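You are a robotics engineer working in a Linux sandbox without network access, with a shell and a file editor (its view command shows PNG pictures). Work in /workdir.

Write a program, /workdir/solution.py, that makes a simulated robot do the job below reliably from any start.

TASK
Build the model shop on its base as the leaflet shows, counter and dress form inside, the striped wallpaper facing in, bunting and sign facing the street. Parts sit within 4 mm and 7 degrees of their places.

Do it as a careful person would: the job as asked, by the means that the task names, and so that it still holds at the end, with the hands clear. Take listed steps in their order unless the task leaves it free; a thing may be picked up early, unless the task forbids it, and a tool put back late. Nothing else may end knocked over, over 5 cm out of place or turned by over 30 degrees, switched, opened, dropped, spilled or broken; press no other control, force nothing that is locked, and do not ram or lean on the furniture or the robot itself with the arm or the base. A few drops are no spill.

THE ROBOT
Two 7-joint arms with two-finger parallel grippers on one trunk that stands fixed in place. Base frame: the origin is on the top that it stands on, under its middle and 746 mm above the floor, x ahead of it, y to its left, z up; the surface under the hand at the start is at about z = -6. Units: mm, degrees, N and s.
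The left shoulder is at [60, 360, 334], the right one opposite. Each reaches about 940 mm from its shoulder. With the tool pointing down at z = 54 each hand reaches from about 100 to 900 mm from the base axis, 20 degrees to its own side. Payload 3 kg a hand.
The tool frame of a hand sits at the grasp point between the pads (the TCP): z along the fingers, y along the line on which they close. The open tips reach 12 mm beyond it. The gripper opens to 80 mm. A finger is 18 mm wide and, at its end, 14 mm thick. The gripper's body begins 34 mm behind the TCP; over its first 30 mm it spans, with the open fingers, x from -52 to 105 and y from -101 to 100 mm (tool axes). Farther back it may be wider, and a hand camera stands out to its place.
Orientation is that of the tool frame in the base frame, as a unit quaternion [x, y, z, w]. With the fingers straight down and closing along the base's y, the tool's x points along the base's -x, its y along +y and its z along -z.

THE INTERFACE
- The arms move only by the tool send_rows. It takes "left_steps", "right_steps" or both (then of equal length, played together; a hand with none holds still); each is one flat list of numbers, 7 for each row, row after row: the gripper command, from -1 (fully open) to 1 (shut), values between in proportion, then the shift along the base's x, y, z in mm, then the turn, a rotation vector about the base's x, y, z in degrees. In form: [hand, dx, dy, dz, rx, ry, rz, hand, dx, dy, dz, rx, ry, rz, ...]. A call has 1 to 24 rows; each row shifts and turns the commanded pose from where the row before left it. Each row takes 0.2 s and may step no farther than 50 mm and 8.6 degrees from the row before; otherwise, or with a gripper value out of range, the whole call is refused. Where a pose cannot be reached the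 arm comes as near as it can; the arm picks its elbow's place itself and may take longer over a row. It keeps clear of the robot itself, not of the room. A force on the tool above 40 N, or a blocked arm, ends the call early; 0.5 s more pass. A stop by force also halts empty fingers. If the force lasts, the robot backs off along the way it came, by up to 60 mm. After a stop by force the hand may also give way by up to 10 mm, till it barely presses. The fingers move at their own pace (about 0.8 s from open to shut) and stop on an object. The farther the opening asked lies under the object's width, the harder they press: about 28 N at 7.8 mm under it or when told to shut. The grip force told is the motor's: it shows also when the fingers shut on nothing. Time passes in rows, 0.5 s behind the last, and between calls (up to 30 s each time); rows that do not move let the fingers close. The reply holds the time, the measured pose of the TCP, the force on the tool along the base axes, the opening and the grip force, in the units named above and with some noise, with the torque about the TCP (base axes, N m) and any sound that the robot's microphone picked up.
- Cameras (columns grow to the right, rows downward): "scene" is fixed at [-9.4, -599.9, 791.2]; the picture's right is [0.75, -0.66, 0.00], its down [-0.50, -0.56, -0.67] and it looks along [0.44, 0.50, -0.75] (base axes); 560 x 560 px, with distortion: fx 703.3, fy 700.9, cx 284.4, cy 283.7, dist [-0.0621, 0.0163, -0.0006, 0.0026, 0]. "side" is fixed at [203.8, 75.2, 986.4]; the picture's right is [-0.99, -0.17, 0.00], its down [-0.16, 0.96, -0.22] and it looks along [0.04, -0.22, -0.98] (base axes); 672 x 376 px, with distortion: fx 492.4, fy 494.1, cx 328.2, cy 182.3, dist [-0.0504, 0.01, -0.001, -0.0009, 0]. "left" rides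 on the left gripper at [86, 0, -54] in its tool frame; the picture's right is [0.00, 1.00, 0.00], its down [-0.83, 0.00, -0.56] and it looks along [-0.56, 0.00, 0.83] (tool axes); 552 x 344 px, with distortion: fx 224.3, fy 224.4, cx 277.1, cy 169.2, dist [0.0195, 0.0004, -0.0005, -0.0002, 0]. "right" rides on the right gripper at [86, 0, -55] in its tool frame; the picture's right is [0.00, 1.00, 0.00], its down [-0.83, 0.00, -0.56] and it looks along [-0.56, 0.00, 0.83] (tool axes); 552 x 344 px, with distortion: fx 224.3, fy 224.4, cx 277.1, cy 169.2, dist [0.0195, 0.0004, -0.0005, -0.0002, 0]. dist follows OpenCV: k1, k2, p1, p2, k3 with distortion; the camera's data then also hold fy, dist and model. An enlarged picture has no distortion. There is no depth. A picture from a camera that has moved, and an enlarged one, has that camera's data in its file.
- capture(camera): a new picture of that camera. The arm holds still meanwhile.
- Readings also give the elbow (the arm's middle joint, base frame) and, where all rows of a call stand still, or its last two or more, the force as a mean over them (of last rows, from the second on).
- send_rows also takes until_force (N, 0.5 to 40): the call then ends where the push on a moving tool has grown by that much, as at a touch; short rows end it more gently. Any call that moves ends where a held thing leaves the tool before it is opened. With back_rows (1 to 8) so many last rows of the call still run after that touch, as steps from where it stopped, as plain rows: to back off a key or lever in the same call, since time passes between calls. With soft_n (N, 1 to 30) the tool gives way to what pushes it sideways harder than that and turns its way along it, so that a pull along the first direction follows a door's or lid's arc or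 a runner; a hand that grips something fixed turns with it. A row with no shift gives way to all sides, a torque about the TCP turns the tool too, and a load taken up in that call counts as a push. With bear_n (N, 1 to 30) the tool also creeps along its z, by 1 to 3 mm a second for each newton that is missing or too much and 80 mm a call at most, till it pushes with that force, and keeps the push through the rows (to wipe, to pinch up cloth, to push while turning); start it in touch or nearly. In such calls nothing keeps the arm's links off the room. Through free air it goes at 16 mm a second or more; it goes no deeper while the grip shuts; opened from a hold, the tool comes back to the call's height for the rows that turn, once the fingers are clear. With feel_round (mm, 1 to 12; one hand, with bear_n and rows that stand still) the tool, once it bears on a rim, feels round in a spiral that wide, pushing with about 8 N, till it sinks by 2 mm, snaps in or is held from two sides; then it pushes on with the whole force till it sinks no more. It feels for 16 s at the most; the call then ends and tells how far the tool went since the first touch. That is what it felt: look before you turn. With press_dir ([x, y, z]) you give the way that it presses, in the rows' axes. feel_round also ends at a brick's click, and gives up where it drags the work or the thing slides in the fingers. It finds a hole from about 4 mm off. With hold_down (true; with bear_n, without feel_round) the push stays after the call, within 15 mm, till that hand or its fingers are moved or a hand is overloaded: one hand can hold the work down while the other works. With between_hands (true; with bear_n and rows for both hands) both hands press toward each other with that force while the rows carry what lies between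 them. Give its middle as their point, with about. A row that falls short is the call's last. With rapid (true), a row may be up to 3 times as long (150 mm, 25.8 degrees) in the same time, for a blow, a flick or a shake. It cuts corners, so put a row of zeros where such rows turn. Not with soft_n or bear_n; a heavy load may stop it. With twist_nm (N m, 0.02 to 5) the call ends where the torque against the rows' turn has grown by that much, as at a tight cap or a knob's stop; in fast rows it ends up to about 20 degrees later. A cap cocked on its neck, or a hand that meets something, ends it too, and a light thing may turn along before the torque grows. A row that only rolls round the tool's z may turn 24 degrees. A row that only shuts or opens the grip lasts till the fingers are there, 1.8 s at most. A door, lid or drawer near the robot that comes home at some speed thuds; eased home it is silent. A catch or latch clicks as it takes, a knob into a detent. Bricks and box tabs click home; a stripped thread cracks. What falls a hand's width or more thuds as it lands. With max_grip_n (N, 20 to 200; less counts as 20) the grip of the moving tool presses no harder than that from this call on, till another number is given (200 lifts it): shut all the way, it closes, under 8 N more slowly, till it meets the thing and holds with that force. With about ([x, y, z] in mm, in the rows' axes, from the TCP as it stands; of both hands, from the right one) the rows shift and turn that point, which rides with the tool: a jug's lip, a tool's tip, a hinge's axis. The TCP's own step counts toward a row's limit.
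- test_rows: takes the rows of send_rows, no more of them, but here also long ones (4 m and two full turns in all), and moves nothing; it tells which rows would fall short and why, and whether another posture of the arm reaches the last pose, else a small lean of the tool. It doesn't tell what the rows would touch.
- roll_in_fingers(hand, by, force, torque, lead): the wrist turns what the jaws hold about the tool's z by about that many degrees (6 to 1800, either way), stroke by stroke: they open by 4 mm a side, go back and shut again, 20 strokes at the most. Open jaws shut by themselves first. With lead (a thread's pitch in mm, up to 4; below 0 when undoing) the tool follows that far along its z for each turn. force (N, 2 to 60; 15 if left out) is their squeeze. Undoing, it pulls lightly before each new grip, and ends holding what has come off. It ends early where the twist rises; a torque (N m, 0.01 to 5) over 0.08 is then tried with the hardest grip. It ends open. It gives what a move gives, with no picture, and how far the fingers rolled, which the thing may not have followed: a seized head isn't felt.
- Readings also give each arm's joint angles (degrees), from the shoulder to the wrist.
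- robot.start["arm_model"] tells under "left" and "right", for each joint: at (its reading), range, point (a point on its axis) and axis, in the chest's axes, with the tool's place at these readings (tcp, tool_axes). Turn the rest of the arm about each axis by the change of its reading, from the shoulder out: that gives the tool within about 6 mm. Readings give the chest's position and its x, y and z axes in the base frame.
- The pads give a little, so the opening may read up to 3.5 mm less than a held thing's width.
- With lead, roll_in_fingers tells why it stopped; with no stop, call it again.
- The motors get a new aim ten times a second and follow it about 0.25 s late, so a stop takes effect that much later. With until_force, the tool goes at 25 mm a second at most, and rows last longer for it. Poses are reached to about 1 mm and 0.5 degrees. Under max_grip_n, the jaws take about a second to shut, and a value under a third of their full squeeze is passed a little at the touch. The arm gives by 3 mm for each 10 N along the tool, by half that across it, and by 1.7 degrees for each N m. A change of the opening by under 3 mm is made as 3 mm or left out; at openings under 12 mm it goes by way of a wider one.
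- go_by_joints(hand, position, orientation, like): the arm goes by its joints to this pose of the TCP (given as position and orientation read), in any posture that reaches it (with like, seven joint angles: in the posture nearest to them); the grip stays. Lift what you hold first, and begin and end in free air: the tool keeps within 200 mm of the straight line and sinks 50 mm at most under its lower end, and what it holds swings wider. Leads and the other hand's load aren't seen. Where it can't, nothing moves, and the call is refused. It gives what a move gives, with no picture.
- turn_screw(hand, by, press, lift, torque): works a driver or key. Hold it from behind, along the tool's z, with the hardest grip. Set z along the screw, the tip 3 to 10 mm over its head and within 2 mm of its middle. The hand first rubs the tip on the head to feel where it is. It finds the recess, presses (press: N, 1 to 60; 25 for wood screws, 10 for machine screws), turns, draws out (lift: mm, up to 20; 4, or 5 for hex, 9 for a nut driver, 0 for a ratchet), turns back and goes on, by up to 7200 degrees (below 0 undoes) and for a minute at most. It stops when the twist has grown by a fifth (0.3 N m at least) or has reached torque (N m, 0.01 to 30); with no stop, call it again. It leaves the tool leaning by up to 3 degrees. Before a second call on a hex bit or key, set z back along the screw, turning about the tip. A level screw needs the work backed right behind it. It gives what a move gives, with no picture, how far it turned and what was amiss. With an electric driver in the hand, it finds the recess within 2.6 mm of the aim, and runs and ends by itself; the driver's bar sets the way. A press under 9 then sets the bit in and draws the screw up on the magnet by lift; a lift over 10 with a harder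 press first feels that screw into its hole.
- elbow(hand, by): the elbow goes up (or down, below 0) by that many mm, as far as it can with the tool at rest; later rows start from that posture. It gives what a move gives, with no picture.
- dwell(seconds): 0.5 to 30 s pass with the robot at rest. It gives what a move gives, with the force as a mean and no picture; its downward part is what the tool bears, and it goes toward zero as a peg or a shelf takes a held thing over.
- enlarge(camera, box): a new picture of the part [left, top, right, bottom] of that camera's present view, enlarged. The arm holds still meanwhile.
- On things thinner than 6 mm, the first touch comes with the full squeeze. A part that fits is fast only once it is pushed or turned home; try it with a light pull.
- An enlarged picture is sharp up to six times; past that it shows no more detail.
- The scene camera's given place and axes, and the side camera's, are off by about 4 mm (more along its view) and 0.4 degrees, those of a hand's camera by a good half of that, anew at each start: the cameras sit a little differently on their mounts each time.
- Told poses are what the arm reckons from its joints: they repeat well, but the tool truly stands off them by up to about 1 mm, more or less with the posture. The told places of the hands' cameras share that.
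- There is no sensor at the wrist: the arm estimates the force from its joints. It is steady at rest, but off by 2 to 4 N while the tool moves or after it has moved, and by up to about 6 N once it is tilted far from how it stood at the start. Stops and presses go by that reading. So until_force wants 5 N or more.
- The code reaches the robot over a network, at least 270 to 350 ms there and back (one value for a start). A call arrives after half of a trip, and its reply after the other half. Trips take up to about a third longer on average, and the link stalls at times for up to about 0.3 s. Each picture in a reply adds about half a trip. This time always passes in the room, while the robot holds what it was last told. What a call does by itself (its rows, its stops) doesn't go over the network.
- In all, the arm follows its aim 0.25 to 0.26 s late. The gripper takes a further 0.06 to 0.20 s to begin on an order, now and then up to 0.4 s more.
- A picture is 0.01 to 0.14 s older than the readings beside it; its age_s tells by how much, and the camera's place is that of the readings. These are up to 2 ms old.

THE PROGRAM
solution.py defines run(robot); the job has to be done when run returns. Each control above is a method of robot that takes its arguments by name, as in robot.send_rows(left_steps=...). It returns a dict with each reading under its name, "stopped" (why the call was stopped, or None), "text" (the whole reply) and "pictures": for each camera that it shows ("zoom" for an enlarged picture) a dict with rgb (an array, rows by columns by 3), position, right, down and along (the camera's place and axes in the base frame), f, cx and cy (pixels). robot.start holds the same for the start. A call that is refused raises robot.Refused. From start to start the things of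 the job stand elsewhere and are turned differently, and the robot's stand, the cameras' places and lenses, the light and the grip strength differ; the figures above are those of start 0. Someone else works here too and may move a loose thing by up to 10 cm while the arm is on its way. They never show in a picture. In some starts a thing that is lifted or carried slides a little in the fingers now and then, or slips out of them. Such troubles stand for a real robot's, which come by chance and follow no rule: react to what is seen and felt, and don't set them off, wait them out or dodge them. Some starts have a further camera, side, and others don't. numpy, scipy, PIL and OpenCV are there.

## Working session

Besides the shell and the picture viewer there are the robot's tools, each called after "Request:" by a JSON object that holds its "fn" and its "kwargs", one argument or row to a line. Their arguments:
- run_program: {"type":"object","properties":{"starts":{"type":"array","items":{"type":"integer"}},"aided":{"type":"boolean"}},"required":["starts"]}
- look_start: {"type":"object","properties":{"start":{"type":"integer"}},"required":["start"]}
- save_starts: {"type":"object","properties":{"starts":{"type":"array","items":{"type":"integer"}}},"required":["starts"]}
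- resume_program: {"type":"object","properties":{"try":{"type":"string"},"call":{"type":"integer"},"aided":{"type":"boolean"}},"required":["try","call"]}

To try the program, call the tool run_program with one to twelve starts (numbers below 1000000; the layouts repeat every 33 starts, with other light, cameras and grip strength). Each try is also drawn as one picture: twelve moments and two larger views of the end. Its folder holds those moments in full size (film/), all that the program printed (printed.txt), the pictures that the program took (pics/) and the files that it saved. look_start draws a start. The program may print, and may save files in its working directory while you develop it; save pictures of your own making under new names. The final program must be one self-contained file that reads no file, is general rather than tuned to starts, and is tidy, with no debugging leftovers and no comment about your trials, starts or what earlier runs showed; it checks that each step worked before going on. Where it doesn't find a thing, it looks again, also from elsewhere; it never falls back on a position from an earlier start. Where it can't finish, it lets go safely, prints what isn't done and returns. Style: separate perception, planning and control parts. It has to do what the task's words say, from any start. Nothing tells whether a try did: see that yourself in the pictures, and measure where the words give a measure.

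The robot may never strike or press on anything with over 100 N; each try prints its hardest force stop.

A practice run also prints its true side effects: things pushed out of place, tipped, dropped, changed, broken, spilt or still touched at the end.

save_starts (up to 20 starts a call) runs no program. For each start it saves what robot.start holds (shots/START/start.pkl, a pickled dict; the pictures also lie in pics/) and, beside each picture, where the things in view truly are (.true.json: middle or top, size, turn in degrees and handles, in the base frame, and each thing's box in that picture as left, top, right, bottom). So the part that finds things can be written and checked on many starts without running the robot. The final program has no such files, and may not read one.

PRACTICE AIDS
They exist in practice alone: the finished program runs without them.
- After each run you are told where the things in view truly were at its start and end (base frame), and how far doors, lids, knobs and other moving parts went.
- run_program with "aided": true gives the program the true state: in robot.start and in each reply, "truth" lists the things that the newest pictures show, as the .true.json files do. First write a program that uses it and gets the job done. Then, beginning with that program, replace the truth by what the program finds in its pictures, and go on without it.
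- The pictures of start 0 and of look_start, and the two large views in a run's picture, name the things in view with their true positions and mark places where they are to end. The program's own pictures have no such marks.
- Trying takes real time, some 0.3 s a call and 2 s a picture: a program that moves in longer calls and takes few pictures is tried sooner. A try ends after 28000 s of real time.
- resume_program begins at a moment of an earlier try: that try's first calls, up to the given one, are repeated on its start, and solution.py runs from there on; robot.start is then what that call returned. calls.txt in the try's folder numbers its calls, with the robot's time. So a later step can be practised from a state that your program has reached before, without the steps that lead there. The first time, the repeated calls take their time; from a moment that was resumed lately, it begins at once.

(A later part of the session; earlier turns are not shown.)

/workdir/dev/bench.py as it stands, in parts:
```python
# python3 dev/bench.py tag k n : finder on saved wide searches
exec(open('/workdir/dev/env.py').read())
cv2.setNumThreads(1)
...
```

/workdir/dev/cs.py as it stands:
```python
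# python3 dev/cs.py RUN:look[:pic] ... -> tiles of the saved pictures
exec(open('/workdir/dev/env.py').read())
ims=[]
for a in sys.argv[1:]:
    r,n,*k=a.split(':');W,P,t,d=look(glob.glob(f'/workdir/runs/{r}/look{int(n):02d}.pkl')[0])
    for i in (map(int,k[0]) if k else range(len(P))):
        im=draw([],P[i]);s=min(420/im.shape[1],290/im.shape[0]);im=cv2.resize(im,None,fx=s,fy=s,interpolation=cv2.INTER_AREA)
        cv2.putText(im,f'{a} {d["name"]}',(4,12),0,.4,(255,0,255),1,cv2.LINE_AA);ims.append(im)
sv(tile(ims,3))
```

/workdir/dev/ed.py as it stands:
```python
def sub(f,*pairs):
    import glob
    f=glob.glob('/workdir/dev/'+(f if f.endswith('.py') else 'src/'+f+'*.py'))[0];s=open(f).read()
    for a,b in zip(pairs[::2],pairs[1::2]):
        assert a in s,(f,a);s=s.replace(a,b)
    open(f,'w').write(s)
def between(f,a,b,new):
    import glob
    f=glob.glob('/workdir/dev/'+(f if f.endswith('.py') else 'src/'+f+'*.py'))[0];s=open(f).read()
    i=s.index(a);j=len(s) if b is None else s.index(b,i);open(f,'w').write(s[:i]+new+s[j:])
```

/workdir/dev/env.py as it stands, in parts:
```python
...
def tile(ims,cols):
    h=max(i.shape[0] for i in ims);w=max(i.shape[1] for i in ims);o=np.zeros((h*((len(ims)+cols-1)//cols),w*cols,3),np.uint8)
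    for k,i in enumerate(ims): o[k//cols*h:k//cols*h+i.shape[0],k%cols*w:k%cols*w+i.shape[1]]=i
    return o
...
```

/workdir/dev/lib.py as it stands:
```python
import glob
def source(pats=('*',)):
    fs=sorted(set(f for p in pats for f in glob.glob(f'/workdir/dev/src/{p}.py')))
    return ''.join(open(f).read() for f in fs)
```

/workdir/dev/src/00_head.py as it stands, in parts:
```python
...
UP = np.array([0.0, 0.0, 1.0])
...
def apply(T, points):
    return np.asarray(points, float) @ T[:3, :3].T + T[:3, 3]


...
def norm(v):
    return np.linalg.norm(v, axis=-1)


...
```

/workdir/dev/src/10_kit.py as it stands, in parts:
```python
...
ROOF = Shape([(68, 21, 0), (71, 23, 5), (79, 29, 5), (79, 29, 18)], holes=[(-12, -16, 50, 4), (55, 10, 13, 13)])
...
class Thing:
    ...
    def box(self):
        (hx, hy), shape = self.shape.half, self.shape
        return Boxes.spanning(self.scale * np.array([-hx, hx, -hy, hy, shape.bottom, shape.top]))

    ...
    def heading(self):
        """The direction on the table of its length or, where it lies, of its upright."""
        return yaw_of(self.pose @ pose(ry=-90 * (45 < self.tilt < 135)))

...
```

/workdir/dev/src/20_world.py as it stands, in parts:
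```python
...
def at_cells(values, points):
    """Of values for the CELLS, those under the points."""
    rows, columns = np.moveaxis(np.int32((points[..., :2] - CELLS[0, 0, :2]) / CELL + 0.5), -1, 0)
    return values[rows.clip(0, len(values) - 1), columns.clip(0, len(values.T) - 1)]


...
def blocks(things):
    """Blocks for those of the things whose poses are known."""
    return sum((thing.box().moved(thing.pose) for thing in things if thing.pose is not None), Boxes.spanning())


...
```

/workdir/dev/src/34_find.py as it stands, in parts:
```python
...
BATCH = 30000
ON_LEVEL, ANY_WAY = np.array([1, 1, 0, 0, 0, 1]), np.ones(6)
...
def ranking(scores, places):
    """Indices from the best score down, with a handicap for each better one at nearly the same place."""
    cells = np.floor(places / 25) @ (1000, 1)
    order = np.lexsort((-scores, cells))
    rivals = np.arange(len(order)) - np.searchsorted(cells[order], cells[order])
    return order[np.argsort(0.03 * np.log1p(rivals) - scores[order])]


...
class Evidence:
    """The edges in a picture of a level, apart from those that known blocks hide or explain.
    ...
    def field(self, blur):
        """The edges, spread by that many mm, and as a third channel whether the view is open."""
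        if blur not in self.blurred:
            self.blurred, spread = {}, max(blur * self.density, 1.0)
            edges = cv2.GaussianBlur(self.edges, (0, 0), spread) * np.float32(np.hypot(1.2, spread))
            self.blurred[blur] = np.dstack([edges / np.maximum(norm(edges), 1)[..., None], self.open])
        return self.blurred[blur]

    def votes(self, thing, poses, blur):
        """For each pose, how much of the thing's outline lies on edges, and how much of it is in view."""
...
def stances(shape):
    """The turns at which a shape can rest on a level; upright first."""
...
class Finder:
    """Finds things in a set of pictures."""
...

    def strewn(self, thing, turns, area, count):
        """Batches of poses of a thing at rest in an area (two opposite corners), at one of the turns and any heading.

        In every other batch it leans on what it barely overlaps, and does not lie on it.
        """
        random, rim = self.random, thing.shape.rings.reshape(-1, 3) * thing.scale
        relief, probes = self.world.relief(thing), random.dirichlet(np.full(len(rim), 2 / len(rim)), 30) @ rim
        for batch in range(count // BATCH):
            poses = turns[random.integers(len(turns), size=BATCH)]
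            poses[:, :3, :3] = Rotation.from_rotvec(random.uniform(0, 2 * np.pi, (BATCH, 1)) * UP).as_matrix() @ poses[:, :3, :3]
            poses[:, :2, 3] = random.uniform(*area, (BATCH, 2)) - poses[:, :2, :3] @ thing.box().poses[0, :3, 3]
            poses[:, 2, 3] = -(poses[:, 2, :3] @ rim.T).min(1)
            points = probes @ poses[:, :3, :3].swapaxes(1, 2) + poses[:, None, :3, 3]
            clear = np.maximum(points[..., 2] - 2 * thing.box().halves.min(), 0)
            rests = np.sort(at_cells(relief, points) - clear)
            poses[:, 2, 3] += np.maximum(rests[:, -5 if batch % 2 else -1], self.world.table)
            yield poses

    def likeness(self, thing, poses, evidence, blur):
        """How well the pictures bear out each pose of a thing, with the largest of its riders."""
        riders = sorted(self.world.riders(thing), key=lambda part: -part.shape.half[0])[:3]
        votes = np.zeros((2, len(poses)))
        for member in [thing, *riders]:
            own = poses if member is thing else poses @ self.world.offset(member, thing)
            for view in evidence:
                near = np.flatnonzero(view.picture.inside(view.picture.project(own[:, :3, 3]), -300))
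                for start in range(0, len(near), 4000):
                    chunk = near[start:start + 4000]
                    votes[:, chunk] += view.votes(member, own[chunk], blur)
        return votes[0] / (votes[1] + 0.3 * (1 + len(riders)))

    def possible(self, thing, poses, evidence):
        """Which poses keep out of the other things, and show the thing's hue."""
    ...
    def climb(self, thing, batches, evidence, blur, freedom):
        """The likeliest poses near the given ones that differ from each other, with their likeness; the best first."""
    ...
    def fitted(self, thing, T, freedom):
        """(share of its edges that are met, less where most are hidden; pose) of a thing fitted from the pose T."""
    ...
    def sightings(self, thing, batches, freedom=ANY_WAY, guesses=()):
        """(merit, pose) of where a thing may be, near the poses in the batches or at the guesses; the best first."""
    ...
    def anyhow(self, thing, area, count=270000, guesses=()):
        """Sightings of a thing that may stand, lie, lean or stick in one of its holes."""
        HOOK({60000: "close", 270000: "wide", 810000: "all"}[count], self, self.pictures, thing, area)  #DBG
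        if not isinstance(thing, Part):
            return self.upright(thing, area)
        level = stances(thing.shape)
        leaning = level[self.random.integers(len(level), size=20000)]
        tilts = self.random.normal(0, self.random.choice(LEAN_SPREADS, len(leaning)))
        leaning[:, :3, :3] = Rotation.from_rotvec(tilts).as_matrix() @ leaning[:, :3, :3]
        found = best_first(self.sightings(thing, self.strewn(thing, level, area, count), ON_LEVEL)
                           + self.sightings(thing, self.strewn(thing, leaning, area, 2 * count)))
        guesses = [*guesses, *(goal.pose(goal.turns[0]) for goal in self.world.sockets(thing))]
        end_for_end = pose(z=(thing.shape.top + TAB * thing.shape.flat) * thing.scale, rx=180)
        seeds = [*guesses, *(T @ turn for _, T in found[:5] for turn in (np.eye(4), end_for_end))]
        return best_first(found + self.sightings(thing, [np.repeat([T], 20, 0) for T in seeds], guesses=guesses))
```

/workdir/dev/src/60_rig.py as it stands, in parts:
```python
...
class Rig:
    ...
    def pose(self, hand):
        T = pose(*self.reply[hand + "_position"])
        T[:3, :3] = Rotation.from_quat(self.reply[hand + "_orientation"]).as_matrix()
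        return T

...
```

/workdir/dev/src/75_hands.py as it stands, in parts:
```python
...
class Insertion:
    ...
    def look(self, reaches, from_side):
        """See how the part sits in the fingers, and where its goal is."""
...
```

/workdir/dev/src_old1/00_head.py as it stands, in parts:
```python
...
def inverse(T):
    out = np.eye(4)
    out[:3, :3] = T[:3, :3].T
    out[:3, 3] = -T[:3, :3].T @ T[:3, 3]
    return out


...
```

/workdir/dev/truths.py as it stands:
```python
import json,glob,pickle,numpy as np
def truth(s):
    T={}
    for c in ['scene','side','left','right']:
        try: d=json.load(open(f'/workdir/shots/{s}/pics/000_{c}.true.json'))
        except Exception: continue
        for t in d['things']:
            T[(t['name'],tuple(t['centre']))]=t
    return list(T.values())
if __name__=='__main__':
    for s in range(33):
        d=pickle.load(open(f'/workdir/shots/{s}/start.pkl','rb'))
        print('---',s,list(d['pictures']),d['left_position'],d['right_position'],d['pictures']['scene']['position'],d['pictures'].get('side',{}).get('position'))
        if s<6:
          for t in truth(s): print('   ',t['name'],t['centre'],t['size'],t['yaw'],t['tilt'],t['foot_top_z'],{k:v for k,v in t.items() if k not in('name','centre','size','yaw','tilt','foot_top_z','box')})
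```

Request:
{"fn": "run_program", "kwargs": {
  "starts": [83,85,66,68],
  "aided": true
}}

```text
start 83: the program ran to its end; ended at 3315 s after 1819 calls; force stops 0; side effects: none; picture: runs/041_start83/film.png
truly, at the start (base frame, mm): shop base middle [270.0, -328.0, 3.0], turned -99.0 degrees; shop counter middle [401.0, -362.0, 12.0], turned -131.0 degrees; dress form stand middle [175.0, -26.0, 18.0], turned 69.0 degrees; dress form middle [162.0, -512.0, 13.0], turned -17.0 degrees; long shop wall middle [413.0, -40.0, 40.0], turned -85.0 degrees; short shop wall middle [278.0, -6.0, 40.0], turned -85.0 degrees; short shop wall middle [329.0, -91.0, 40.0], turned -85.0 degrees; gate panel middle [323.0, -8.0, 40.0], turned -85.0 degrees; window panel middle [370.0, -43.0, 40.0], turned -85.0 degrees; shop roof middle [457.0, -241.0, 5.0], turned -179.0 degrees; shop sign middle [235.0, -20.0, 18.0], turned -85.0 degrees; chimney middle [452.0, -464.0, 12.0], turned -152.0 degrees; rose pot middle [395.0, -512.0, 11.0], turned 28.0 degrees; rose pot middle [182.0, -322.0, 11.0], turned 81.0 degrees; street lamp middle [242.0, -98.0, 43.0], turned -85.0 degrees; shop leaflet middle [651.0, -340.0, 125.0], turned -96.0 degrees
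truly, at the end (base frame, mm): shop base middle [344.0, -279.0, 3.0], turned -158.0 degrees; shop counter middle [381.0, -291.0, 17.0], turned 22.0 degrees; dress form stand middle [326.0, -307.0, 23.0], turned -180.0 degrees; dress form middle [326.0, -307.0, 46.0], turned 178.0 degrees; long shop wall middle [362.0, -321.0, 40.0], turned -158.0 degrees; short shop wall middle [418.0, -271.0, 40.0], turned 112.0 degrees; short shop wall middle [286.0, -326.0, 40.0], turned -67.0 degrees; gate panel middle [386.0, -258.0, 40.0], turned -158.0 degrees; window panel middle [318.0, -286.0, 40.0], turned -158.0 degrees; shop roof middle [352.0, -298.0, 82.0], turned -158.0 degrees; shop sign middle [357.0, -279.0, 99.0], turned -158.0 degrees; chimney middle [306.0, -328.0, 98.0], turned -158.0 degrees; rose pot middle [347.0, -239.0, 16.0], turned 66.0 degrees; rose pot middle [401.0, -217.0, 16.0], turned 179.0 degrees; street lamp middle [259.0, -273.0, 43.0], turned 23.0 degrees; book cover middle [264.0, -648.0, 10.0], turned -95.0 degrees
BAD [] 0

start 85: the program ran to its end; ended at 4983 s after 2587 calls; force stops 0; side effects: none; picture: runs/041_start85/film.png
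truly, at the start (base frame, mm): shop base middle [286.0, -427.0, 4.0], turned -97.0 degrees; shop counter middle [441.0, -527.0, 13.0], turned 58.0 degrees; dress form stand middle [157.0, -490.0, 19.0], turned -179.0 degrees; dress form middle [250.0, -581.0, 13.0], turned 39.0 degrees; long shop wall middle [348.0, -198.0, 41.0], turned -106.0 degrees; short shop wall middle [232.0, -120.0, 41.0], turned -106.0 degrees; short shop wall middle [250.0, -217.0, 41.0], turned -106.0 degrees; gate panel middle [273.0, -137.0, 41.0], turned -106.0 degrees; window panel middle [305.0, -187.0, 41.0], turned -106.0 degrees; shop roof middle [412.0, -402.0, 6.0], turned -98.0 degrees; shop sign middle [186.0, -117.0, 19.0], turned -106.0 degrees; chimney middle [487.0, -512.0, 13.0], turned 132.0 degrees; rose pot middle [152.0, -540.0, 12.0], turned 54.0 degrees; rose pot middle [485.0, -187.0, 12.0], turned 104.0 degrees; street lamp middle [165.0, -193.0, 44.0], turned -106.0 degrees; pearl stud middle [458.0, 91.0, 6.0], turned 90.0 degrees
truly, at the end (base frame, mm): shop base middle [387.0, -357.0, 4.0], turned -177.0 degrees; shop counter middle [418.0, -381.0, 18.0], turned -177.0 degrees; dress form stand middle [360.0, -378.0, 24.0], turned -85.0 degrees; dress form middle [361.0, -378.0, 47.0], turned 91.0 degrees; long shop wall middle [390.0, -403.0, 41.0], turned -177.0 degrees; short shop wall middle [460.0, -374.0, 41.0], turned 93.0 degrees; short shop wall middle [316.0, -383.0, 41.0], turned -87.0 degrees; gate panel middle [434.0, -351.0, 41.0], turned -177.0 degrees; window panel middle [359.0, -356.0, 41.0], turned -177.0 degrees; shop roof middle [264.0, -345.0, 10.0], turned -96.0 degrees; shop sign middle [187.0, -119.0, 19.0], turned -105.0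 degrees; chimney middle [264.0, -399.0, 28.0], turned 173.0 degrees; rose pot middle [152.0, -540.0, 12.0], turned 54.0 degrees; rose pot middle [485.0, -187.0, 12.0], turned 104.0 degrees; street lamp middle [166.0, -195.0, 44.0], turned -105.0 degrees; book page middle [205.0, -746.0, 10.0], turned -90.0 degrees
Not done, since the sign does not get to its seat. Not seated: roof, sign, lamp, left pot, middle pot.
BAD [('dress form', [-0.5, -0.1, -0.8], 6, 0), ('roof', [122.2, -41.1, -73.8], 13, 81)] 7

start 66: the program ran to its end; ended at 3470 s after 1930 calls; force stops 0; side effects: none; picture: runs/041_start66/film.png
truly, at the start (base frame, mm): shop base middle [209.0, -181.0, 2.0], turned 176.0 degrees; shop counter middle [185.0, 16.0, 11.0], turned -26.0 degrees; dress form stand middle [351.0, -349.0, 17.0], turned -163.0 degrees; dress form middle [481.0, -227.0, 12.0], turned 15.0 degrees; long shop wall middle [480.0, 95.0, 42.0], turned -78.0 degrees; short shop wall middle [329.0, 113.0, 42.0], turned -78.0 degrees; short shop wall middle [395.0, 28.0, 42.0], turned -78.0 degrees; gate panel middle [377.0, 117.0, 42.0], turned -78.0 degrees; window panel middle [432.0, 85.0, 42.0], turned -78.0 degrees; shop roof middle [458.0, -117.0, 4.0], turned 14.0 degrees; shop sign middle [283.0, 93.0, 17.0], turned -78.0 degrees; chimney middle [400.0, -410.0, 12.0], turned 180.0 degrees; rose pot middle [320.0, -71.0, 10.0], turned -118.0 degrees; rose pot middle [369.0, -298.0, 10.0], turned -177.0 degrees; street lamp middle [301.0, 9.0, 45.0], turned -78.0 degrees; book page middle [389.0, -531.0, 7.0], turned -93.0 degrees
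truly, at the end (base frame, mm): shop base middle [222.0, -107.0, 2.0], turned 153.0 degrees; shop counter middle [237.0, -146.0, 16.0], turned 152.0 degrees; dress form stand middle [185.0, -112.0, 23.0], turned -74.0 degrees; dress form middle [186.0, -112.0, 49.0], turned -1.0 degrees; long shop wall middle [199.0, -152.0, 42.0], turned 153.0 degrees; short shop wall middle [280.0, -164.0, 42.0], turned 63.0 degrees; short shop wall middle [142.0, -92.0, 42.0], turned -117.0 degrees; gate panel middle [269.0, -128.0, 42.0], turned 153.0 degrees; window panel middle [197.0, -90.0, 42.0], turned 153.0 degrees; shop roof middle [212.0, -128.0, 88.0], turned 152.0 degrees; shop sign middle [232.0, -119.0, 106.0], turned 152.0 degrees; chimney middle [155.0, -110.0, 106.0], turned 152.0 degrees; rose pot middle [313.0, -111.0, 16.0], turned 179.0 degrees; rose pot middle [257.0, -81.0, 16.0], turned 56.0 degrees; street lamp middle [167.0, -32.0, 45.0], turned -13.0 degrees; spacer strip middle [182.0, -711.0, 6.0], turned -3.0 degrees
BAD [] 0

start 68: the program ran to its end; ended at 2624 s after 1404 calls; force stops 0; side effects: none; picture: runs/041_start68/film.png
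truly, at the start (base frame, mm): shop base middle [239.0, -171.0, -3.0], turned -89.0 degrees; shop counter middle [273.0, -352.0, 6.0], turned 84.0 degrees; dress form stand middle [115.0, 77.0, 12.0], turned 34.0 degrees; dress form middle [326.0, -179.0, 7.0], turned -95.0 degrees; long shop wall middle [402.0, 67.0, 35.0], turned -106.0 degrees; short shop wall middle [283.0, 147.0, 35.0], turned -106.0 degrees; short shop wall middle [302.0, 48.0, 35.0], turned -106.0 degrees; gate panel middle [325.0, 130.0, 35.0], turned -106.0 degrees; window panel middle [358.0, 79.0, 35.0], turned -106.0 degrees; shop roof middle [416.0, -298.0, -1.0], turned 125.0 degrees; shop sign middle [236.0, 150.0, 12.0], turned -106.0 degrees; chimney middle [92.0, -182.0, 7.0], turned 1.0 degrees; rose pot middle [466.0, -155.0, 6.0], turned -166.0 degrees; rose pot middle [193.0, -374.0, 6.0], turned 46.0 degrees; street lamp middle [214.0, 72.0, 38.0], turned -106.0 degrees; shop leaflet middle [618.0, -216.0, 122.0], turned -91.0 degrees
truly, at the end (base frame, mm): shop base middle [266.0, -95.0, -3.0], turned -177.0 degrees; shop counter middle [298.0, -119.0, 11.0], turned 3.0 degrees; dress form stand middle [239.0, -117.0, 17.0], turned -91.0 degrees; dress form middle [238.0, -117.0, 42.0], turned -29.0 degrees; long shop wall middle [269.0, -143.0, 35.0], turned -177.0 degrees; short shop wall middle [340.0, -112.0, 35.0], turned 93.0 degrees; short shop wall middle [193.0, -122.0, 35.0], turned -87.0 degrees; gate panel middle [314.0, -89.0, 35.0], turned -177.0 degrees; window panel middle [237.0, -93.0, 35.0], turned -177.0 degrees; shop roof middle [267.0, -117.0, 79.0], turned -177.0 degrees; shop sign middle [278.0, -101.0, 96.0], turned -176.0 degrees; chimney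 middle [212.0, -131.0, 96.0], turned 3.0 degrees; rose pot middle [282.0, -57.0, 11.0], turned -116.0 degrees; rose pot middle [342.0, -54.0, 11.0], turned 101.0 degrees; street lamp middle [185.0, -61.0, 38.0], turned 121.0 degrees; book back board middle [285.0, -740.0, 14.0], turned -90.0 degrees
BAD [] 0
```

```bash
cd /workdir; python3 dev/lg.py '041_start85' | grep -v "^ CAL" | tail -32 | cut -c1-420
```

```text
2806 chimney left 0.8 L26.6 to roof: [154_roo 0.21/143 (-76,27,32 t17)] <roof LOST> w64 c65 E:roof 0.46 t174 (-105,31,-68 t13) c66 E:roof 1.11 t13
2934 chimney right 13.7 L-50 to roof: ^2955 p7 p8 p-1 <SHORT ['right hand out of reach, approached as far as the arm can: row 2 (row 2: joint 4 a> [180_roo 1.00/20 (-103,31,1 t13)]
3045 rescue sign right 7.4 3.9 [-30. 0. 29.]: ^3095
3130 rescue sign right 7.4 3.9 [-30. 0. 29.]: ^3174
3178 handover sign left 10.9:
3217 rescue-lay sign: w67 c68 E:sign 1.00 t1 f-0.01 f+0.55
3302 rescue sign left 7.7 3.9 [29. 0. 30.]: ^3349
3353 handover sign right 9.4: S
3400 rescue-lay sign: w69 c70 E:sign 0.93 t0 f-0.01 f+0.52 <sign does not get to its seat>
3494 sign left 0.8 L0 to rack: ^3510 S <LETGO> <sign LOST> w71 c72 E:sign 0.89 t2 f-0.01 f+0.64
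3587 rescue sign right 7.4 3.9 [30. 0. 29.]: ^3639
3664 rescue sign right 7.4 3.9 [30. 0. 29.]: ^3708
3712 handover sign left 10.2:
3754 rescue-lay sign: w73 c74 E:sign 0.97 t1 f-0.56 f+0.01
3838 rescue sign left 7.7 3.9 [-29. 0. 30.]: ^3886
3889 handover sign right 10.3: S
3937 rescue-lay sign: w75 c76 E:sign 0.96 t1 f-0.01 f+0.58 <sign does not get to its seat>
4076 rescue sign right 7.4 3.9 [30. 0. 29.]: ^4126
4130 handover sign left 10.5:
4170 rescue-lay sign: w77 c78 E:sign 0.95 t1 f-0.52 f+0.01
4253 rescue sign left 7.7 3.9 [-29. 0. 30.]: ^4300
4304 handover sign right 9.5:
4352 rescue-lay sign: w79 c80 E:sign 0.92 t0 f-0.54 f+0.01
4446 rescue sign left 7.7 3.9 [-29. 0. 30.]: ^4493 <sign does not get to its seat>
4520 rescue sign right 7.4 3.9 [-30. 0. 29.]: ^4574
4578 handover sign left 10.9:
4618 rescue-lay sign: w81 c82 E:sign 0.85 t90 f+0.01 f+0.01
4698 rescue sign right 5.8 23.6 [-34. 12. 20.]: ^4722
4726 handover sign left 11.5:
4770 rescue-lay sign: w83 c84 E:sign 0.93 t1 f-0.65 f+0.01
4860 rescue sign right 7.7 3.9 [-29. 0. 30.]: ^4911 <sign does not get to its seat>
4930 sign right 0.3 L-44.8 to rack: [301_sig 0.64/27 (1,1,-3 t3)] p10 p2
```

```bash
cd /workdir && python3 dev/lg.py '041_start85' all | grep -v "^ CAL" | tail -48 | head -12 | cut -c1-420; awk '$1>2735 && $1<2830' runs/041_start85/log.txt | cut -c1-220
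```

```text
1708 rescue right wall left 6.4 3.9 [-19. 0. 42.]: ^1741
1744 right wall left 3 L37.4: [075_rig 0.74/35 (-1,1,3 t0)] [077_rig 0.73/35 (-0,1,3 t0)] p-3 [079_rig 0.62/31 (-1,2,4 t0)] p-2
1798 window left 2.4 L0.0: REF REF REF REF ^1824 <LETGO> [091_win 0.57/52 (-1,0,-4 t0)] p5 [093_win 0.74/52 (-0,-1,-5 t0)] <NOVIEW 2> p1
1886 gate left 1.6 L0.0: ^1903 <LETGO> <gate LOST> w40 c41 E:gate 0.64 t63 (-139,20,-14 t110) c42 E:gate 0.64 t8 (-144,-11,-27 t110) c43 E:gate 0.72 t0 (-142,156,-22 t110) c44 E:gate 0.69 t0 (-141,176,-22 t110) a45 c46 E:gate 0.56 t25 (-6,-29,-22 t110) c47 E:gate 0.63 t14 (-8,60,-33 t110) c48 E:gate 0.72 t12 (-132,63,-18 t110) c49 E:gate 0.63 t90 (276,138,14 t110) <gate LOST> w50 c51 E:gate 0.60 t164 (-149,129,-26 t1
2528 rescue gate right 3 53.2 [ 0. 7. 13.]: ^2541
2545 handover gate left 4.3: S [107_gat 0.52/290 (1,2,2 t81)] [108_gat 0.52/290 (1,2,2 t81)] [109_gat 0.52/290 (1,2,2 t81)] <gate has slid in fingers>
2567 handover gate left 2.7:
2609 gate left 1.1 L-0.0: p1
2658 roof right 2.9 L-12.0: ^2673 p-1
2697 chimney right 4.1 L-12 to roof: ^2712 <LETGO> <chimney LOST> w62 c63 E:chim 0.96 t16
2767 rescue chimney left 9.5 15.7 [ 0. 2. 31.]: ^2803
2806 chimney left 0.8 L26.6 to roof: [154_roo 0.21/143 (-76,27,32 t17)] <roof LOST> w64 c65 E:roof 0.46 t174 (-105,31,-68 t13) c66 E:roof 1.11 t13
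  2742   saved 62 wide
  2767   saved 63 close
  2767 examined chimney 0.964 15.763 [-0.1 -0.4  0.7] tilt 16
  2767 ==== rescue chimney left 9.586 15.763 [ 0.  2. 31.]
  2795   fit 150_chimney 0.93/50 [ 0.02 -0.45  0.03 -0.02 -0.02  0.14] true-est [-0.1  0.1  0.7] tilt 16
  2797   fit 151_chimney 0.89/100 [ 0.1  -0.03  0.07 -0.03 -0.04 -0.1 ] true-est [-0.2  0.1  0.7] tilt 16
  2800   fit 152_chimney 0.89/104 [-0.38 -0.18 -0.28 -0.03  0.01 -0.22] true-est [0.2 0.3 1. ] tilt 16
  2803 shut 15.0 15.763 [-1.5  0.4  1. ]
  2803 lift
  2806 ==== chimney left 0.804 lean 26.667 to roof
  2810   fit 153_chimney 0.67/53 [-0.78  0.1   0.04 -0.06 -0.96  0.04] true-est [-0.9  0.2  0.2] tilt 0
  2810   fit 154_roof 0.21/143 [ 1.36  0.17  0.22  0.   -0.   -1.32] true-est [-75.7  27.2  32.4] tilt 17 !!! tool [ 22.2 -69.2 -47.4]
  2810 TROUBLE the roof is not where it was
```

```bash
cd /workdir && awk '$1>1900 && $1<2530' runs/041_start85/log.txt | grep -v "GO off\|REFUSED" | cut -c1-90 | awk '{printf "%s; ", $0} END{print ""}' | sed 's/  */ /g; s/!!! tool [^;]*//g; s/examined gate/E/g; s/saved//g; s/tilt 110//g'; python3 dev/cs.py 041_start85:40 041_start85:61
```

```text
 1903 shut 3.8 3.941 [0.1 0.7 1.4]; 1903 lift; 1910 fit 102_gate 0.98/59 [ 0. 0.1 0. -0.2 0. 0.06] true-est [ 0.1 -0.3 1; 1910 fit 103_base 0.97/267 [ 0.27 0.07 -0.04 -0. -0.06 -0.01] true-est [-0.6 0.3 ; 1913 LETGO; 1916 TROUBLE the gate is not where it was; 1940  40 wide; 1969  41 close; 1969 E 0.639 63.059 [-138.7 19.6 -13.9]  ; 1988  42 close; 1988 E 0.641 7.899 [-143.7 -11.4 -27.3]  ; 2005  43 close; 2005 E 0.722 0.0 [-141.5 156.1 -22.3]  ; 2023  44 close; 2023 E 0.694 0.0 [-141.4 176.2 -22.3]  ; 2077  45 all; 2129  46 close; 2129 E 0.556 24.791 [ -6.1 -28.7 -21.7]  ; 2149  47 close; 2149 E 0.632 13.536 [ -8.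 59.7 -33.4]  ; 2166  48 close; 2166 E 0.721 12.14 [-131.8 63. -18.4]  ; 2183  49 close; 2183 E 0.631 89.69 [275.9 138. 13.8]  ; 2183 TROUBLE the gate is not where it was; 2210  50 wide; 2240  51 close; 2240 E 0.605 164.345 [-148.8 129. -25.8]  ; 2260  52 close; 2260 E 0.564 9.224 [ -5.2 57.9 -34.5]  ; 2280  53 close; 2280 E 0.52 21.19 [-154.1 159.3 -34.4]  ; 2299  54 close; 2299 E 0.532 91.46 [-145.3 64.5 -13.6]  ; 2350  55 all; 2401  56 close; 2401 E 0.523 93.238 [-145.7 38.8 -24.3]  ; 2419  57 close; 2419 E 0.555 0.088 [-12.3 56.3 -30.1]  ; 2438  58 close; 2438 E 0.53 100.34 [-146.5 4.8 -29.7]  ; 2457  59 close; 2457 E 0.54 14.859 [-128.9 7.1 -25.6]  ; 2457 TROUBLE the gate is not where it was; 2483  60 wide; 2514  61 close; 2514 E 1.005 110.402 [-0.1 -0.3 0.8] ; 2528 face gate -1.0 0.138; 2528 face gate -1.0 0.152; 2528 ==== rescue gate right 3.0 53.201 [ 0. 7. 13.]; 
```

View /workdir/tmp/m.png

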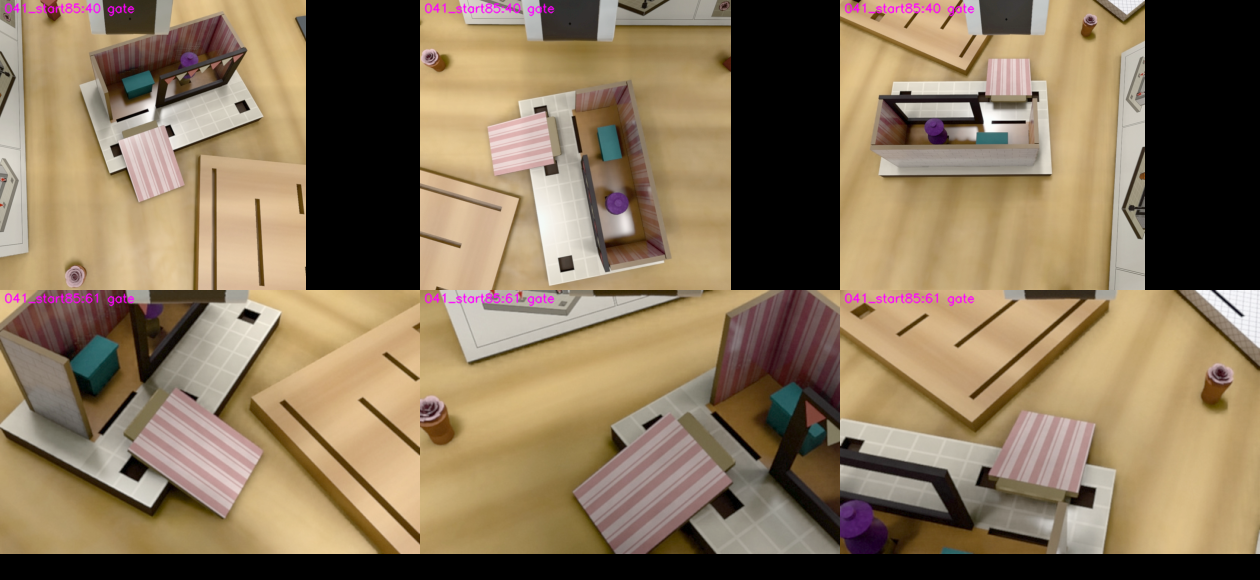

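```bash
cd /workdir && for s in 83 85 66 68; do echo "# $s"; python3 dev/lg.py "041_start$s" | grep -v "^ CAL\|^#" | awk '($1<2800 || "'$s'"!="85")' | grep -P "(E:.*E:.*E:)|slide|NOWAY|lay|UNREA|does not|\{|LOST.*LOST|no hand|no free|met some" | sed 's/ REF//g' | cut -c1-260; done
```

```text
# 83
2376 rescue-lay chimney: w35 c36 E:chim 1.10 t87
# 85
462 roof right 1.6 L0 to None: [025_roo 0.03/268 (31,-88,1 t0)] <roof LOST> w9 c10 E:roof 0.56 t5 (-118,-142,-2 t0) c11 E:roof 0.58 t100 (-89,-42,-41 t0) c12 E:roof 0.55 t101 (-92,-109,-28 t0) c13 E:roof 0.58 t100 (-91,-35,-29 t0) a14 c15 E:roof 1.18 t0
942 stand right 8.7 L-30.0: ^965 <LETGO> <stand LOST> w22 c23 E:stan 0.62 t94 (0,-1,6 t90) c24 E:stan 0.36 t93 (-102,-173,-7 t90) c25 E:stan 0.79 t91 c26 E:stan 0.73 t90
1111 rescue-lay stand: w27 c28 E:stan 0.88 t90
1458 left wall left 2.2 L-12.0: ^1480 <LETGO> <left wall LOST> w33 c34 E:left 0.85 t0 c35 E:left 0.76 t0 c36 E:left 0.67 t5 (-103,-61,10 t0) c37 E:left 0.55 t91 (-120,-101,42 t0) f-0.00 f+0.20
1886 gate left 1.6 L0.0: ^1903 <LETGO> <gate LOST> w40 c41 E:gate 0.64 t63 (-139,20,-14 t110) c42 E:gate 0.64 t8 (-144,-11,-27 t110) c43 E:gate 0.72 t0 (-142,156,-22 t110) c44 E:gate 0.69 t0 (-141,176,-22 t110) a45 c46 E:gate 0.56 t25 (-6,-29,-22 t110) c47 E:g
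# 66
 <right camera does not show base clearly> c4 E:left 1.05 t0
1160 rescue left wall right 10.2 74.8 [23. 10. 47.]: [062_lef 0.36/179] <left wall LOST> w21 c22 E:left 0.64 t86 (-4,-0,6 t90) c23 E:left 0.84 t90 c24 E:left 1.02 t90 f-0.21 f-0.20
2923 rescue-lay left pot: w54 c55 E:left 1.05 t83
# 68
579 stand right 2.1 L-12.0: ^606 <LETGO> <stand LOST> w11 c12 E:stan 0.74 t88 c13 E:stan 0.39 t68 (-126,-101,-90 t90) c14 E:stan 0.35 t65 (-119,-102,-88 t90) c15 E:stan 0.60 t129 (2,-209,11 t90)
749 rescue-lay stand: w16 c17 E:stan 1.05 t90
1502 window left 1.7 L0.0: ^1522 <LETGO> <window LOST> w26 c27 E:wind 0.82 t0 c28 E:wind 0.43 t51 (-170,166,-19 t0) c29 E:wind 0.78 t0 c30 E:wind 0.87 t0 f-0.42 f+0.00
```

```bash
cd /workdir && head -12 runs/041_start66/log.txt | cut -c1-200; python3 dev/cs.py 041_start85:9 041_start66:1
```

```text
    33 suspected [1.1 2.4 0.6] tilt 0
    91   saved 1 cal
    91   shares [0.55, 0.68, 0.68, 0.68, 0.68, 0.53, 0.54] [-6.6, 8.8, 8.8, 8.9, 9.3, 18.9, 22.7]
    91 TROUBLE the right camera does not show the base clearly
   133 suspected [ 1.1 -0.9  0.6] tilt 0
   165 GO off 7.7 None [  -8.  -31.   97.  162. -139.   -4.   30.] [-6.7, -30.7, 93.9, 163.1, -133.3, -3.7, 22.3]
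   195 GO off 6.316 None [  38.   -5.   15.  162.   26.   36. -150.] [32.1, -5.3, 21.3, 162.4, 26.9, 36.0, -150.6]
   195   saved 2 cal
   195   shares [0.8, 0.99, 0.99, 0.99, 0.99, 0.99, 0.79] [1.0, 9.2, 9.2, 9.2, 9.2, 9.3, 15.7]
   195 calibrated right 6 1.071 [-1.04 -0.7  -1.38 -0.26  0.01 -0.13] [-0.3 -0.1  0.3] tilt 0
   229   saved 3 cal
   229   shares [0.98] [9.2]
```

View /workdir/tmp/m.png

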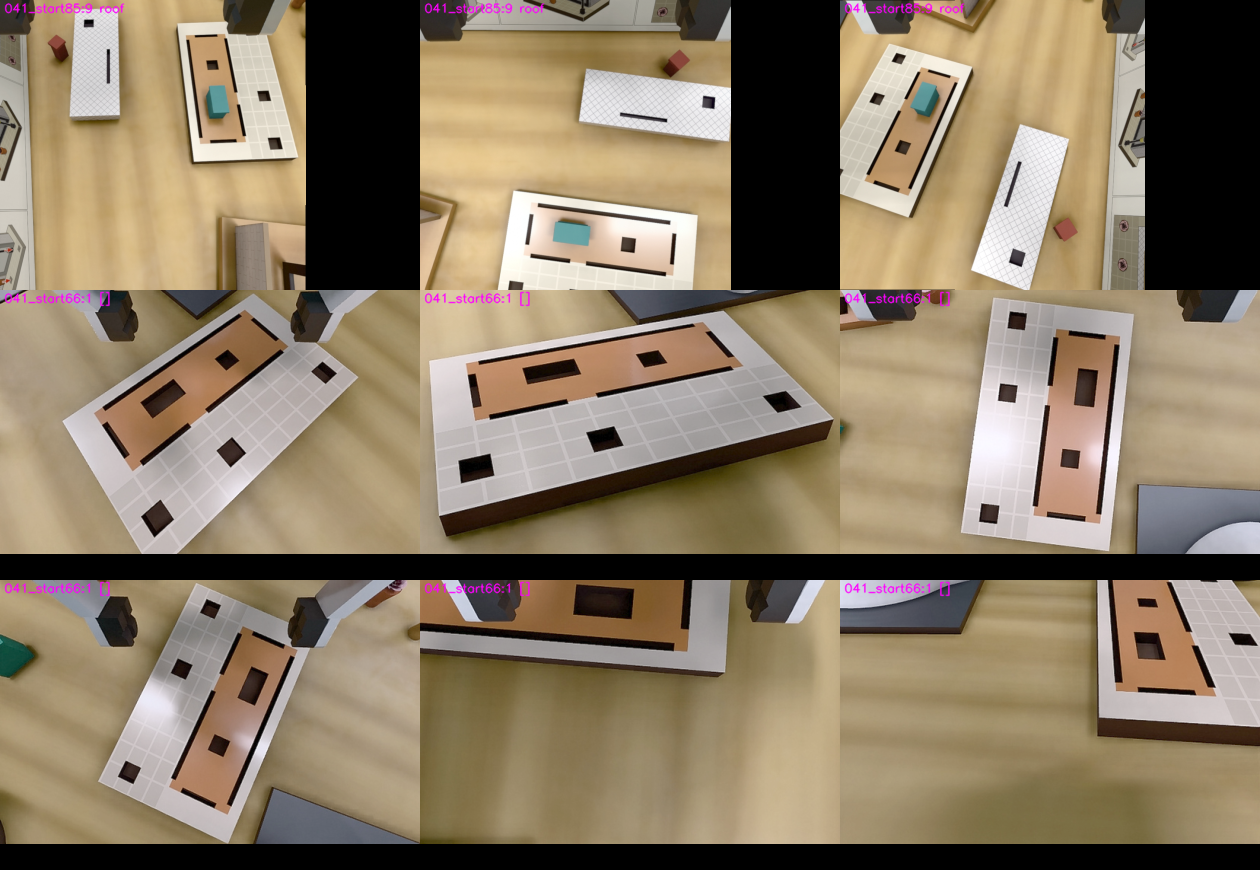

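```bash
cd /workdir && cat dev/cases.py dev/bench.py dev/bench.sh; cat > tmp/a.py <<'E'
exec(open('/workdir/dev/env.py').read())
for n,m in ((9,15),(40,61),(50,61)):
    W2,P2,t2,d2=look(f'/workdir/runs/041_start85/look{m:02d}.pkl');T=Finder(W2,P2).anyhow(t2,d2['area'],60000)[0][1]
    W,P,t,d=look(f'/workdir/runs/041_start85/look{n:02d}.pkl');F=Finder(W,P)
    known=blocks(p for p in W.parts if p is not t and not p.shape.holes)+W.backdrop
    ev=[Evidence(p,W.table,known) for p in P]
    print(t.name,'area',d['area'].ravel(),replace(t,pose=T).middle,[F.likeness(t,T[None],ev,b) for b in (6,3.4,2,1)],F.possible(t,T[None],ev))
    for seed in range(3):
        F.random=np.random.default_rng(seed);t0=time.time();S=F.anyhow(t,d['area'])
        print('  ',round(time.time()-t0),[(round(float(a),2),int(norm(replace(t,pose=b).middle-replace(t,pose=T).middle))) for a,b in S[:5]])
E
python3 tmp/a.py
```

```text
# lists the saved wide searches that have a truth
exec(open('/workdir/dev/env.py').read())
out=[]
for f in sorted(glob.glob('/workdir/runs/*/look*.pkl')):
    try: d=pickle.load(open(f,'rb'))
    except Exception as e: continue
    if d.get('kind')!='wide' or not d.get('truth') or len(d['pics'])<2: continue
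    try: W=unstate(d['world'])
    except Exception as e: continue
    T=[t for t in d['truth'] if t['name']==NAMES[d['name']]];a=d['area']
    others=[p.middle for p in W.parts if p.name!=d['name'] and NAMES[p.name]==NAMES[d['name']] and p.pose is not None]
    T=[t for t in T if all(norm(t['centre']-o)>6 for o in others)]
    if len(T)!=1: continue
    t=T[0];inside=((t['centre'][:2]>a[0])&(t['centre'][:2]<a[1])).all()
    key=(f.split('/')[-2],d['name'],tuple(np.round(np.array(t['centre'])/8)))
    if inside and key not in [o[0] for o in out]: out.append((key,f,t['centre'],t['tilt']))
pickle.dump(out,open('/workdir/dev/cases.pkl','wb'))
import collections;print(len(out),collections.Counter((o[0][1],o[3]>3) for o in out))
# python3 dev/bench.py tag k n : finder on saved wide searches
exec(open('/workdir/dev/env.py').read())
cv2.setNumThreads(1)
tag,k,n=sys.argv[1],int(sys.argv[2]),int(sys.argv[3]);C=[c for c in pickle.load(open('/workdir/dev/cases.pkl','rb')) if c[0][1] not in('base','rack') and (c[3]>3 or c[0][1] in('long wall','gate','lamp','left wall','right wall','sign','window'))]
o=open(f'/workdir/tmp/bench_{tag}_{k}.txt','w')
for key,f,c,tilt in C[k::n]:
    W,P,th,d=look(f);t=time.time();S=Finder(W,P).anyhow(th,d['area']);vis=[];rank=9;true=0;false=0;err=99
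    for m,T in S:
        mid=replace(th,pose=T).middle;e=norm(mid-c)
        if e<12 and not true: true=m;rank=len(vis);err=e
        if e>=20: false=max(false,m)
        if all(norm(mid-v)>15 for v in vis): vis.append(mid)
    print(key[0],f[-6:-4],key[1].replace(' ','_'),tilt,rank,f'{true:.2f} {false:.2f} {err:.1f} {time.time()-t:.0f}',file=o,flush=True)
cd /workdir;export OMP_NUM_THREADS=1 OPENBLAS_NUM_THREADS=1;(python3 dev/bench.py $1 0 2 & python3 dev/bench.py $1 1 2; wait)
sort tmp/bench_$1_?.txt | awk '{n++;t+=$9;m+=($6-$7>0.4?0.4:$6-$7);if($5>0||$8>3)print}END{print n,"cases; time",t/n,"margin",m/n}'
roof area [ 271.89 -542.17  551.89 -262.17] [ 443.01 -489.87    5.52] [array([0.56]), array([0.57]), array([0.53]), array([0.45])] [ True]
   14 [(0.69, 96), (0.68, 123), (0.64, 95), (0.6, 95), (0.6, 167)]
   15 [(0.63, 93), (0.61, 93), (0.59, 96), (0.55, 95), (0.54, 139)]
   15 [(0.66, 98), (0.6, 98), (0.59, 194), (0.59, 119), (0.58, 134)]
gate area [ 265.6  -474.96  545.6  -194.96] [ 404.19 -341.67   44.81] [array([0.52]), array([0.51]), array([0.42]), array([0.25])] [ True]
   12 [(0.88, 128), (0.85, 142), (0.85, 131), (0.84, 144), (0.82, 175)]
   11 [(0.91, 125), (0.84, 117), (0.84, 168), (0.83, 168), (0.82, 171)]
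   11 [(0.98, 120), (0.96, 123), (0.88, 137), (0.87, 137), (0.87, 124)]
gate area [ 265.6  -474.96  545.6  -194.96] [ 404.19 -341.67   44.81] [array([0.51]), array([0.4]), array([0.3]), array([0.2])] [ True]
   12 [(0.81, 186), (0.62, 4), (0.62, 166), (0.61, 164), (0.6, 160)]
   13 [(0.75, 187), (0.61, 131), (0.61, 131), (0.6, 2), (0.59, 169)]
   13 [(0.79, 184), (0.62, 164), (0.61, 4), (0.6, 134), (0.55, 134)]
```

```bash
cd /workdir && cat > tmp/a.py <<'E'
exec(open('/workdir/dev/env.py').read())
W,P,t,d=look(f'/workdir/runs/041_start85/look09.pkl');F=Finder(W,P)
tr=[x for x in d['truth'] if x['name']=='shop roof'][0];print(tr['centre'],tr['yaw'],len(stances(ROOF)))
T=pose(*tr['centre'][:2],W.table,rz=tr['yaw'])
known=blocks(p for p in W.parts if p is not t and not p.shape.holes)+W.backdrop
ev=[Evidence(p,W.table,known) for p in P]
print([v.votes(t,T[None],6) for v in ev])
A=np.concatenate(list(F.strewn(t,stances(ROOF),d['area'],270000)));s=F.likeness(t,A,ev,6)
V=t.shape.rings.reshape(-1,3)
e=np.array([norm(A[:,:3,:3]@v+A[:,:3,3]-apply(T,v)) for v in V]).max(0)
o=ranking(s,(A@t.box().poses[0])[:,:2,3]);r=np.argsort(o)
for k in np.argsort(e)[:8]: print(e[k].round(1),s[k].round(2),r[k],A[k,2,3].round(1))
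print(s[o[[0,100,1500,10000]]])
c=F.climb(t,[A],ev,6,ON_LEVEL)
print([(round(a,2),int(norm(b[:3,3]-T[:3,3])),int(replace(t,pose=b).tilt)) for a,b in c[:14]])
print(F.fitted(t,T,ON_LEVEL)[0])
E
python3 tmp/a.py
```

```text
[443.0, -490.0, 6.0] -98.0 5
[(array([0.59], dtype=float32), array([1.], dtype=float32)), (array([0.6], dtype=float32), array([0.94], dtype=float32)), (array([0.62], dtype=float32), array([1.], dtype=float32))]
5.8 0.51 158 -3.3
6.7 0.51 200 -3.3
9.5 0.49 287 -3.3
10.0 0.4 1130 -3.3
10.0 0.43 612 -3.3
11.0 0.4 1073 -3.3
12.4 0.37 1867 -3.3
12.9 0.42 804 -3.3
[0.92 0.58 0.42 0.21]
[(np.float64(0.38), 176, 0), (np.float64(0.38), 153, 90), (np.float64(0.38), 207, 0), (np.float64(0.38), 125, 0), (np.float64(0.38), 155, 0), (np.float64(0.38), 184, 0), (np.float64(0.38), 164, 90), (np.float64(0.37), 119, 0), (np.float64(0.37), 187, 90), (np.float64(0.37), 141, 0), (np.float64(0.36), 200, 90), (np.float64(0.38), 167, 0), (np.float64(0.38), 188, 0), (np.float64(0.35), 133, 90)]
0.9491930656598484
```

```bash
cd /workdir && cat >> tmp/a.py <<'E'
import builtins
_r=ranking
def ranking(scores,places):
    o=_r(scores,places);k=np.flatnonzero(norm(places[o]-T[:2,3])<15)
    print(len(scores),scores[o[[0,min(99,len(o)-1),-1]]],places[o[0]].round(),'near',len(k),k[:3],scores[o[k[:3]]]);return o
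F.climb(t,[A],ev,6,ON_LEVEL)
ims=[np.uint8(np.clip(np.dstack([norm(v.edges)*255,norm(v.field(6)[...,:2])*255,(1-v.open)*200]),0,255))[::-1,::-1] for v in ev]
ims=[cv2.resize(i,None,fx=.42,fy=.42,interpolation=cv2.INTER_AREA) for i in ims];sv(tile(ims,3))
E
python3 tmp/a.py | tail -16
```

```text
270000 [ 0.92  0.58 -0.42] [ 548. -344.] near 2433 [158 200 287] [0.51 0.51 0.49]
1500 [1.   0.72 0.39] [ 545. -404.] near 34 [321 433 493] [0.55 0.53 0.53]
1236 [1.03 0.8  0.36] [ 549. -385.] near 26 [561 665 713] [0.55 0.54 0.54]
1018 [1.04 0.87 0.44] [ 563. -353.] near 11 [660 781 823] [0.56 0.55 0.54]
839 [1.09 0.89 0.53] [ 565. -355.] near 3 [703 795 817] [0.56 0.55 0.55]
691 [1.09 0.92 0.64] [ 565. -357.] near 0 [] []
570 [0.46 0.39 0.19] [ 545. -320.] near 0 [] []
469 [0.48 0.4  0.31] [ 544. -335.] near 0 [] []
387 [0.48 0.44 0.35] [ 542. -336.] near 0 [] []
319 [0.48 0.39 0.35] [ 542. -336.] near 0 [] []
263 [0.48 0.42 0.33] [ 542. -336.] near 0 [] []
216 [0.41 0.33 0.21] [ 561. -412.] near 0 [] []
178 [0.41 0.36 0.24] [ 560. -410.] near 0 [] []
147 [0.42 0.35 0.31] [ 560. -410.] near 0 [] []
121 [0.42 0.32 0.34] [ 560. -411.] near 0 [] []
100 [0.42 0.36 0.36] [ 560. -411.] near 0 [] []
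```

```bash
cd /workdir && rm -rf dev/src_bak41 && cp -r dev/src dev/src_bak41 && python3 dev/cases.py && sed -i "s/'sign','window'))/'sign','window','roof'))/" dev/bench.py && (timeout 3000 bash dev/bench.sh A > tmp/benchA.txt 2>&1 &) ; sleep 570; cat tmp/bench_A_?.txt | wc -l
```

```text
231 Counter({('base', False): 36, ('roof', False): 23, ('middle pot', True): 19, ('stand', True): 14, ('counter', False): 11, ('chimney', True): 9, ('left wall', True): 9, ('sign', False): 9, ('dress form', False): 8, ('counter', True): 8, ('left pot', True): 8, ('window', True): 8, ('long wall', False): 8, ('gate', True): 7, ('sign', True): 6, ('right wall', False): 5, ('right wall', True): 5, ('stand', False): 4, ('left pot', False): 4, ('middle pot', False): 4, ('lamp', True): 4, ('gate', False): 4, ('lamp', False): 4, ('chimney', False): 3, ('window', False): 3, ('left wall', False): 3, ('dress form', True): 2, ('rack', False): 1, ('long wall', True): 1, ('roof', True): 1})
100
```

```bash
cd /workdir && cat > tmp/e.py <<'E'
exec(open('/workdir/dev/ed.py').read())
sub('34','''        """The edges, spread by that many mm, and as a third channel whether the view is open."""''',
'''        """The edges, spread by that many mm, and as a third channel how much the lack of one counts."""''',
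'''            self.blurred[blur] = np.dstack([edges / np.maximum(norm(edges), 1)[..., None], self.open])''',
'''            edges *= (self.open / np.maximum(norm(edges), 1))[..., None]
            self.blurred[blur] = np.dstack([edges, np.maximum(self.open, 0.25)])''')
between('34','    def strewn(','    def likeness','''    def strewn(self, thing, turns, area, count, tips=0):
        """Batches of poses of a thing at rest in an area (two opposite corners), at one of the turns and any heading.

        In every other batch it leans on what it barely overlaps, and does not lie on it. It gets so many random
        tips, of which it keeps those that bring it lower.
        """
        random, middle = self.random, thing.box().poses[0]
        rim = thing.shape.rings.reshape(-1, 3) * thing.scale - middle[:3, 3]
        relief, probes = self.world.relief(thing), random.dirichlet(np.full(len(rim), 2 / len(rim)), 30) @ rim

        def heights(turns, places, overlap):
            points = probes @ turns.swapaxes(1, 2)
            clear = np.maximum(points[..., 2] + (depths := -(turns[:, 2] @ rim.T).min(1))[:, None]
                               - 2 * thing.box().halves.min(), 0)
            rests = np.sort(at_cells(relief, points[..., :2] + places[:, None]) - clear)
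            return depths + np.maximum(rests[:, -overlap], self.world.table)

        for overlap in np.resize((1, 5), count // BATCH):
            poses, places = turns[random.integers(len(turns), size=BATCH)], random.uniform(*area, (BATCH, 2))
            turned = Rotation.from_rotvec(random.uniform(0, 2 * np.pi, (BATCH, 1)) * UP).as_matrix() @ poses[:, :3, :3]
            high = heights(turned, places, overlap)
            for _ in range(tips):
                tipped = Rotation.from_rotvec(random.normal(0, (0.15, 0.15, 0), (BATCH, 3))).as_matrix() @ turned
                lower = (trial := heights(tipped, places, overlap)) < high
                turned[lower], high[lower] = tipped[lower], trial[lower]
            poses[:, :3] = np.dstack([turned, np.c_[places, high]])
            yield poses @ inverse(middle)

''')
sub('34','''                           + self.sightings(thing, self.strewn(thing, leaning, area, 2 * count)))''',
'''                           + self.sightings(thing, self.strewn(thing, level, area, count, tips=8))
                           + self.sightings(thing, self.strewn(thing, leaning, area, 2 * count)))''')
E
python3 tmp/e.py; sleep 330; cat tmp/benchA.txt
```

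```text
029_start8 18 stand 90 0 0.70 0.58 3.3 11
030_start8 07 roof 0 9 0.00 0.64 99.0 11
039_start28 08 window 0 13 0.09 0.64 1.0 11
041_start66 18 left_wall 90 9 0.00 0.74 99.0 11
041_start68 37 lamp 14 0 0.76 0.43 6.0 12
041_start85 09 roof 0 9 0.00 0.69 99.0 11
041_start85 40 gate 110 9 0.00 0.88 99.0 11
160 cases; time 11.075 margin 0.285187
```

```bash
cd /workdir && bash dev/bench.sh B > tmp/benchB.txt 2>&1; cat tmp/benchB.txt
```

```text
Still running in the background as job /tmp/bash_jobs.1000/00a83df02544 (pid 29150).
```

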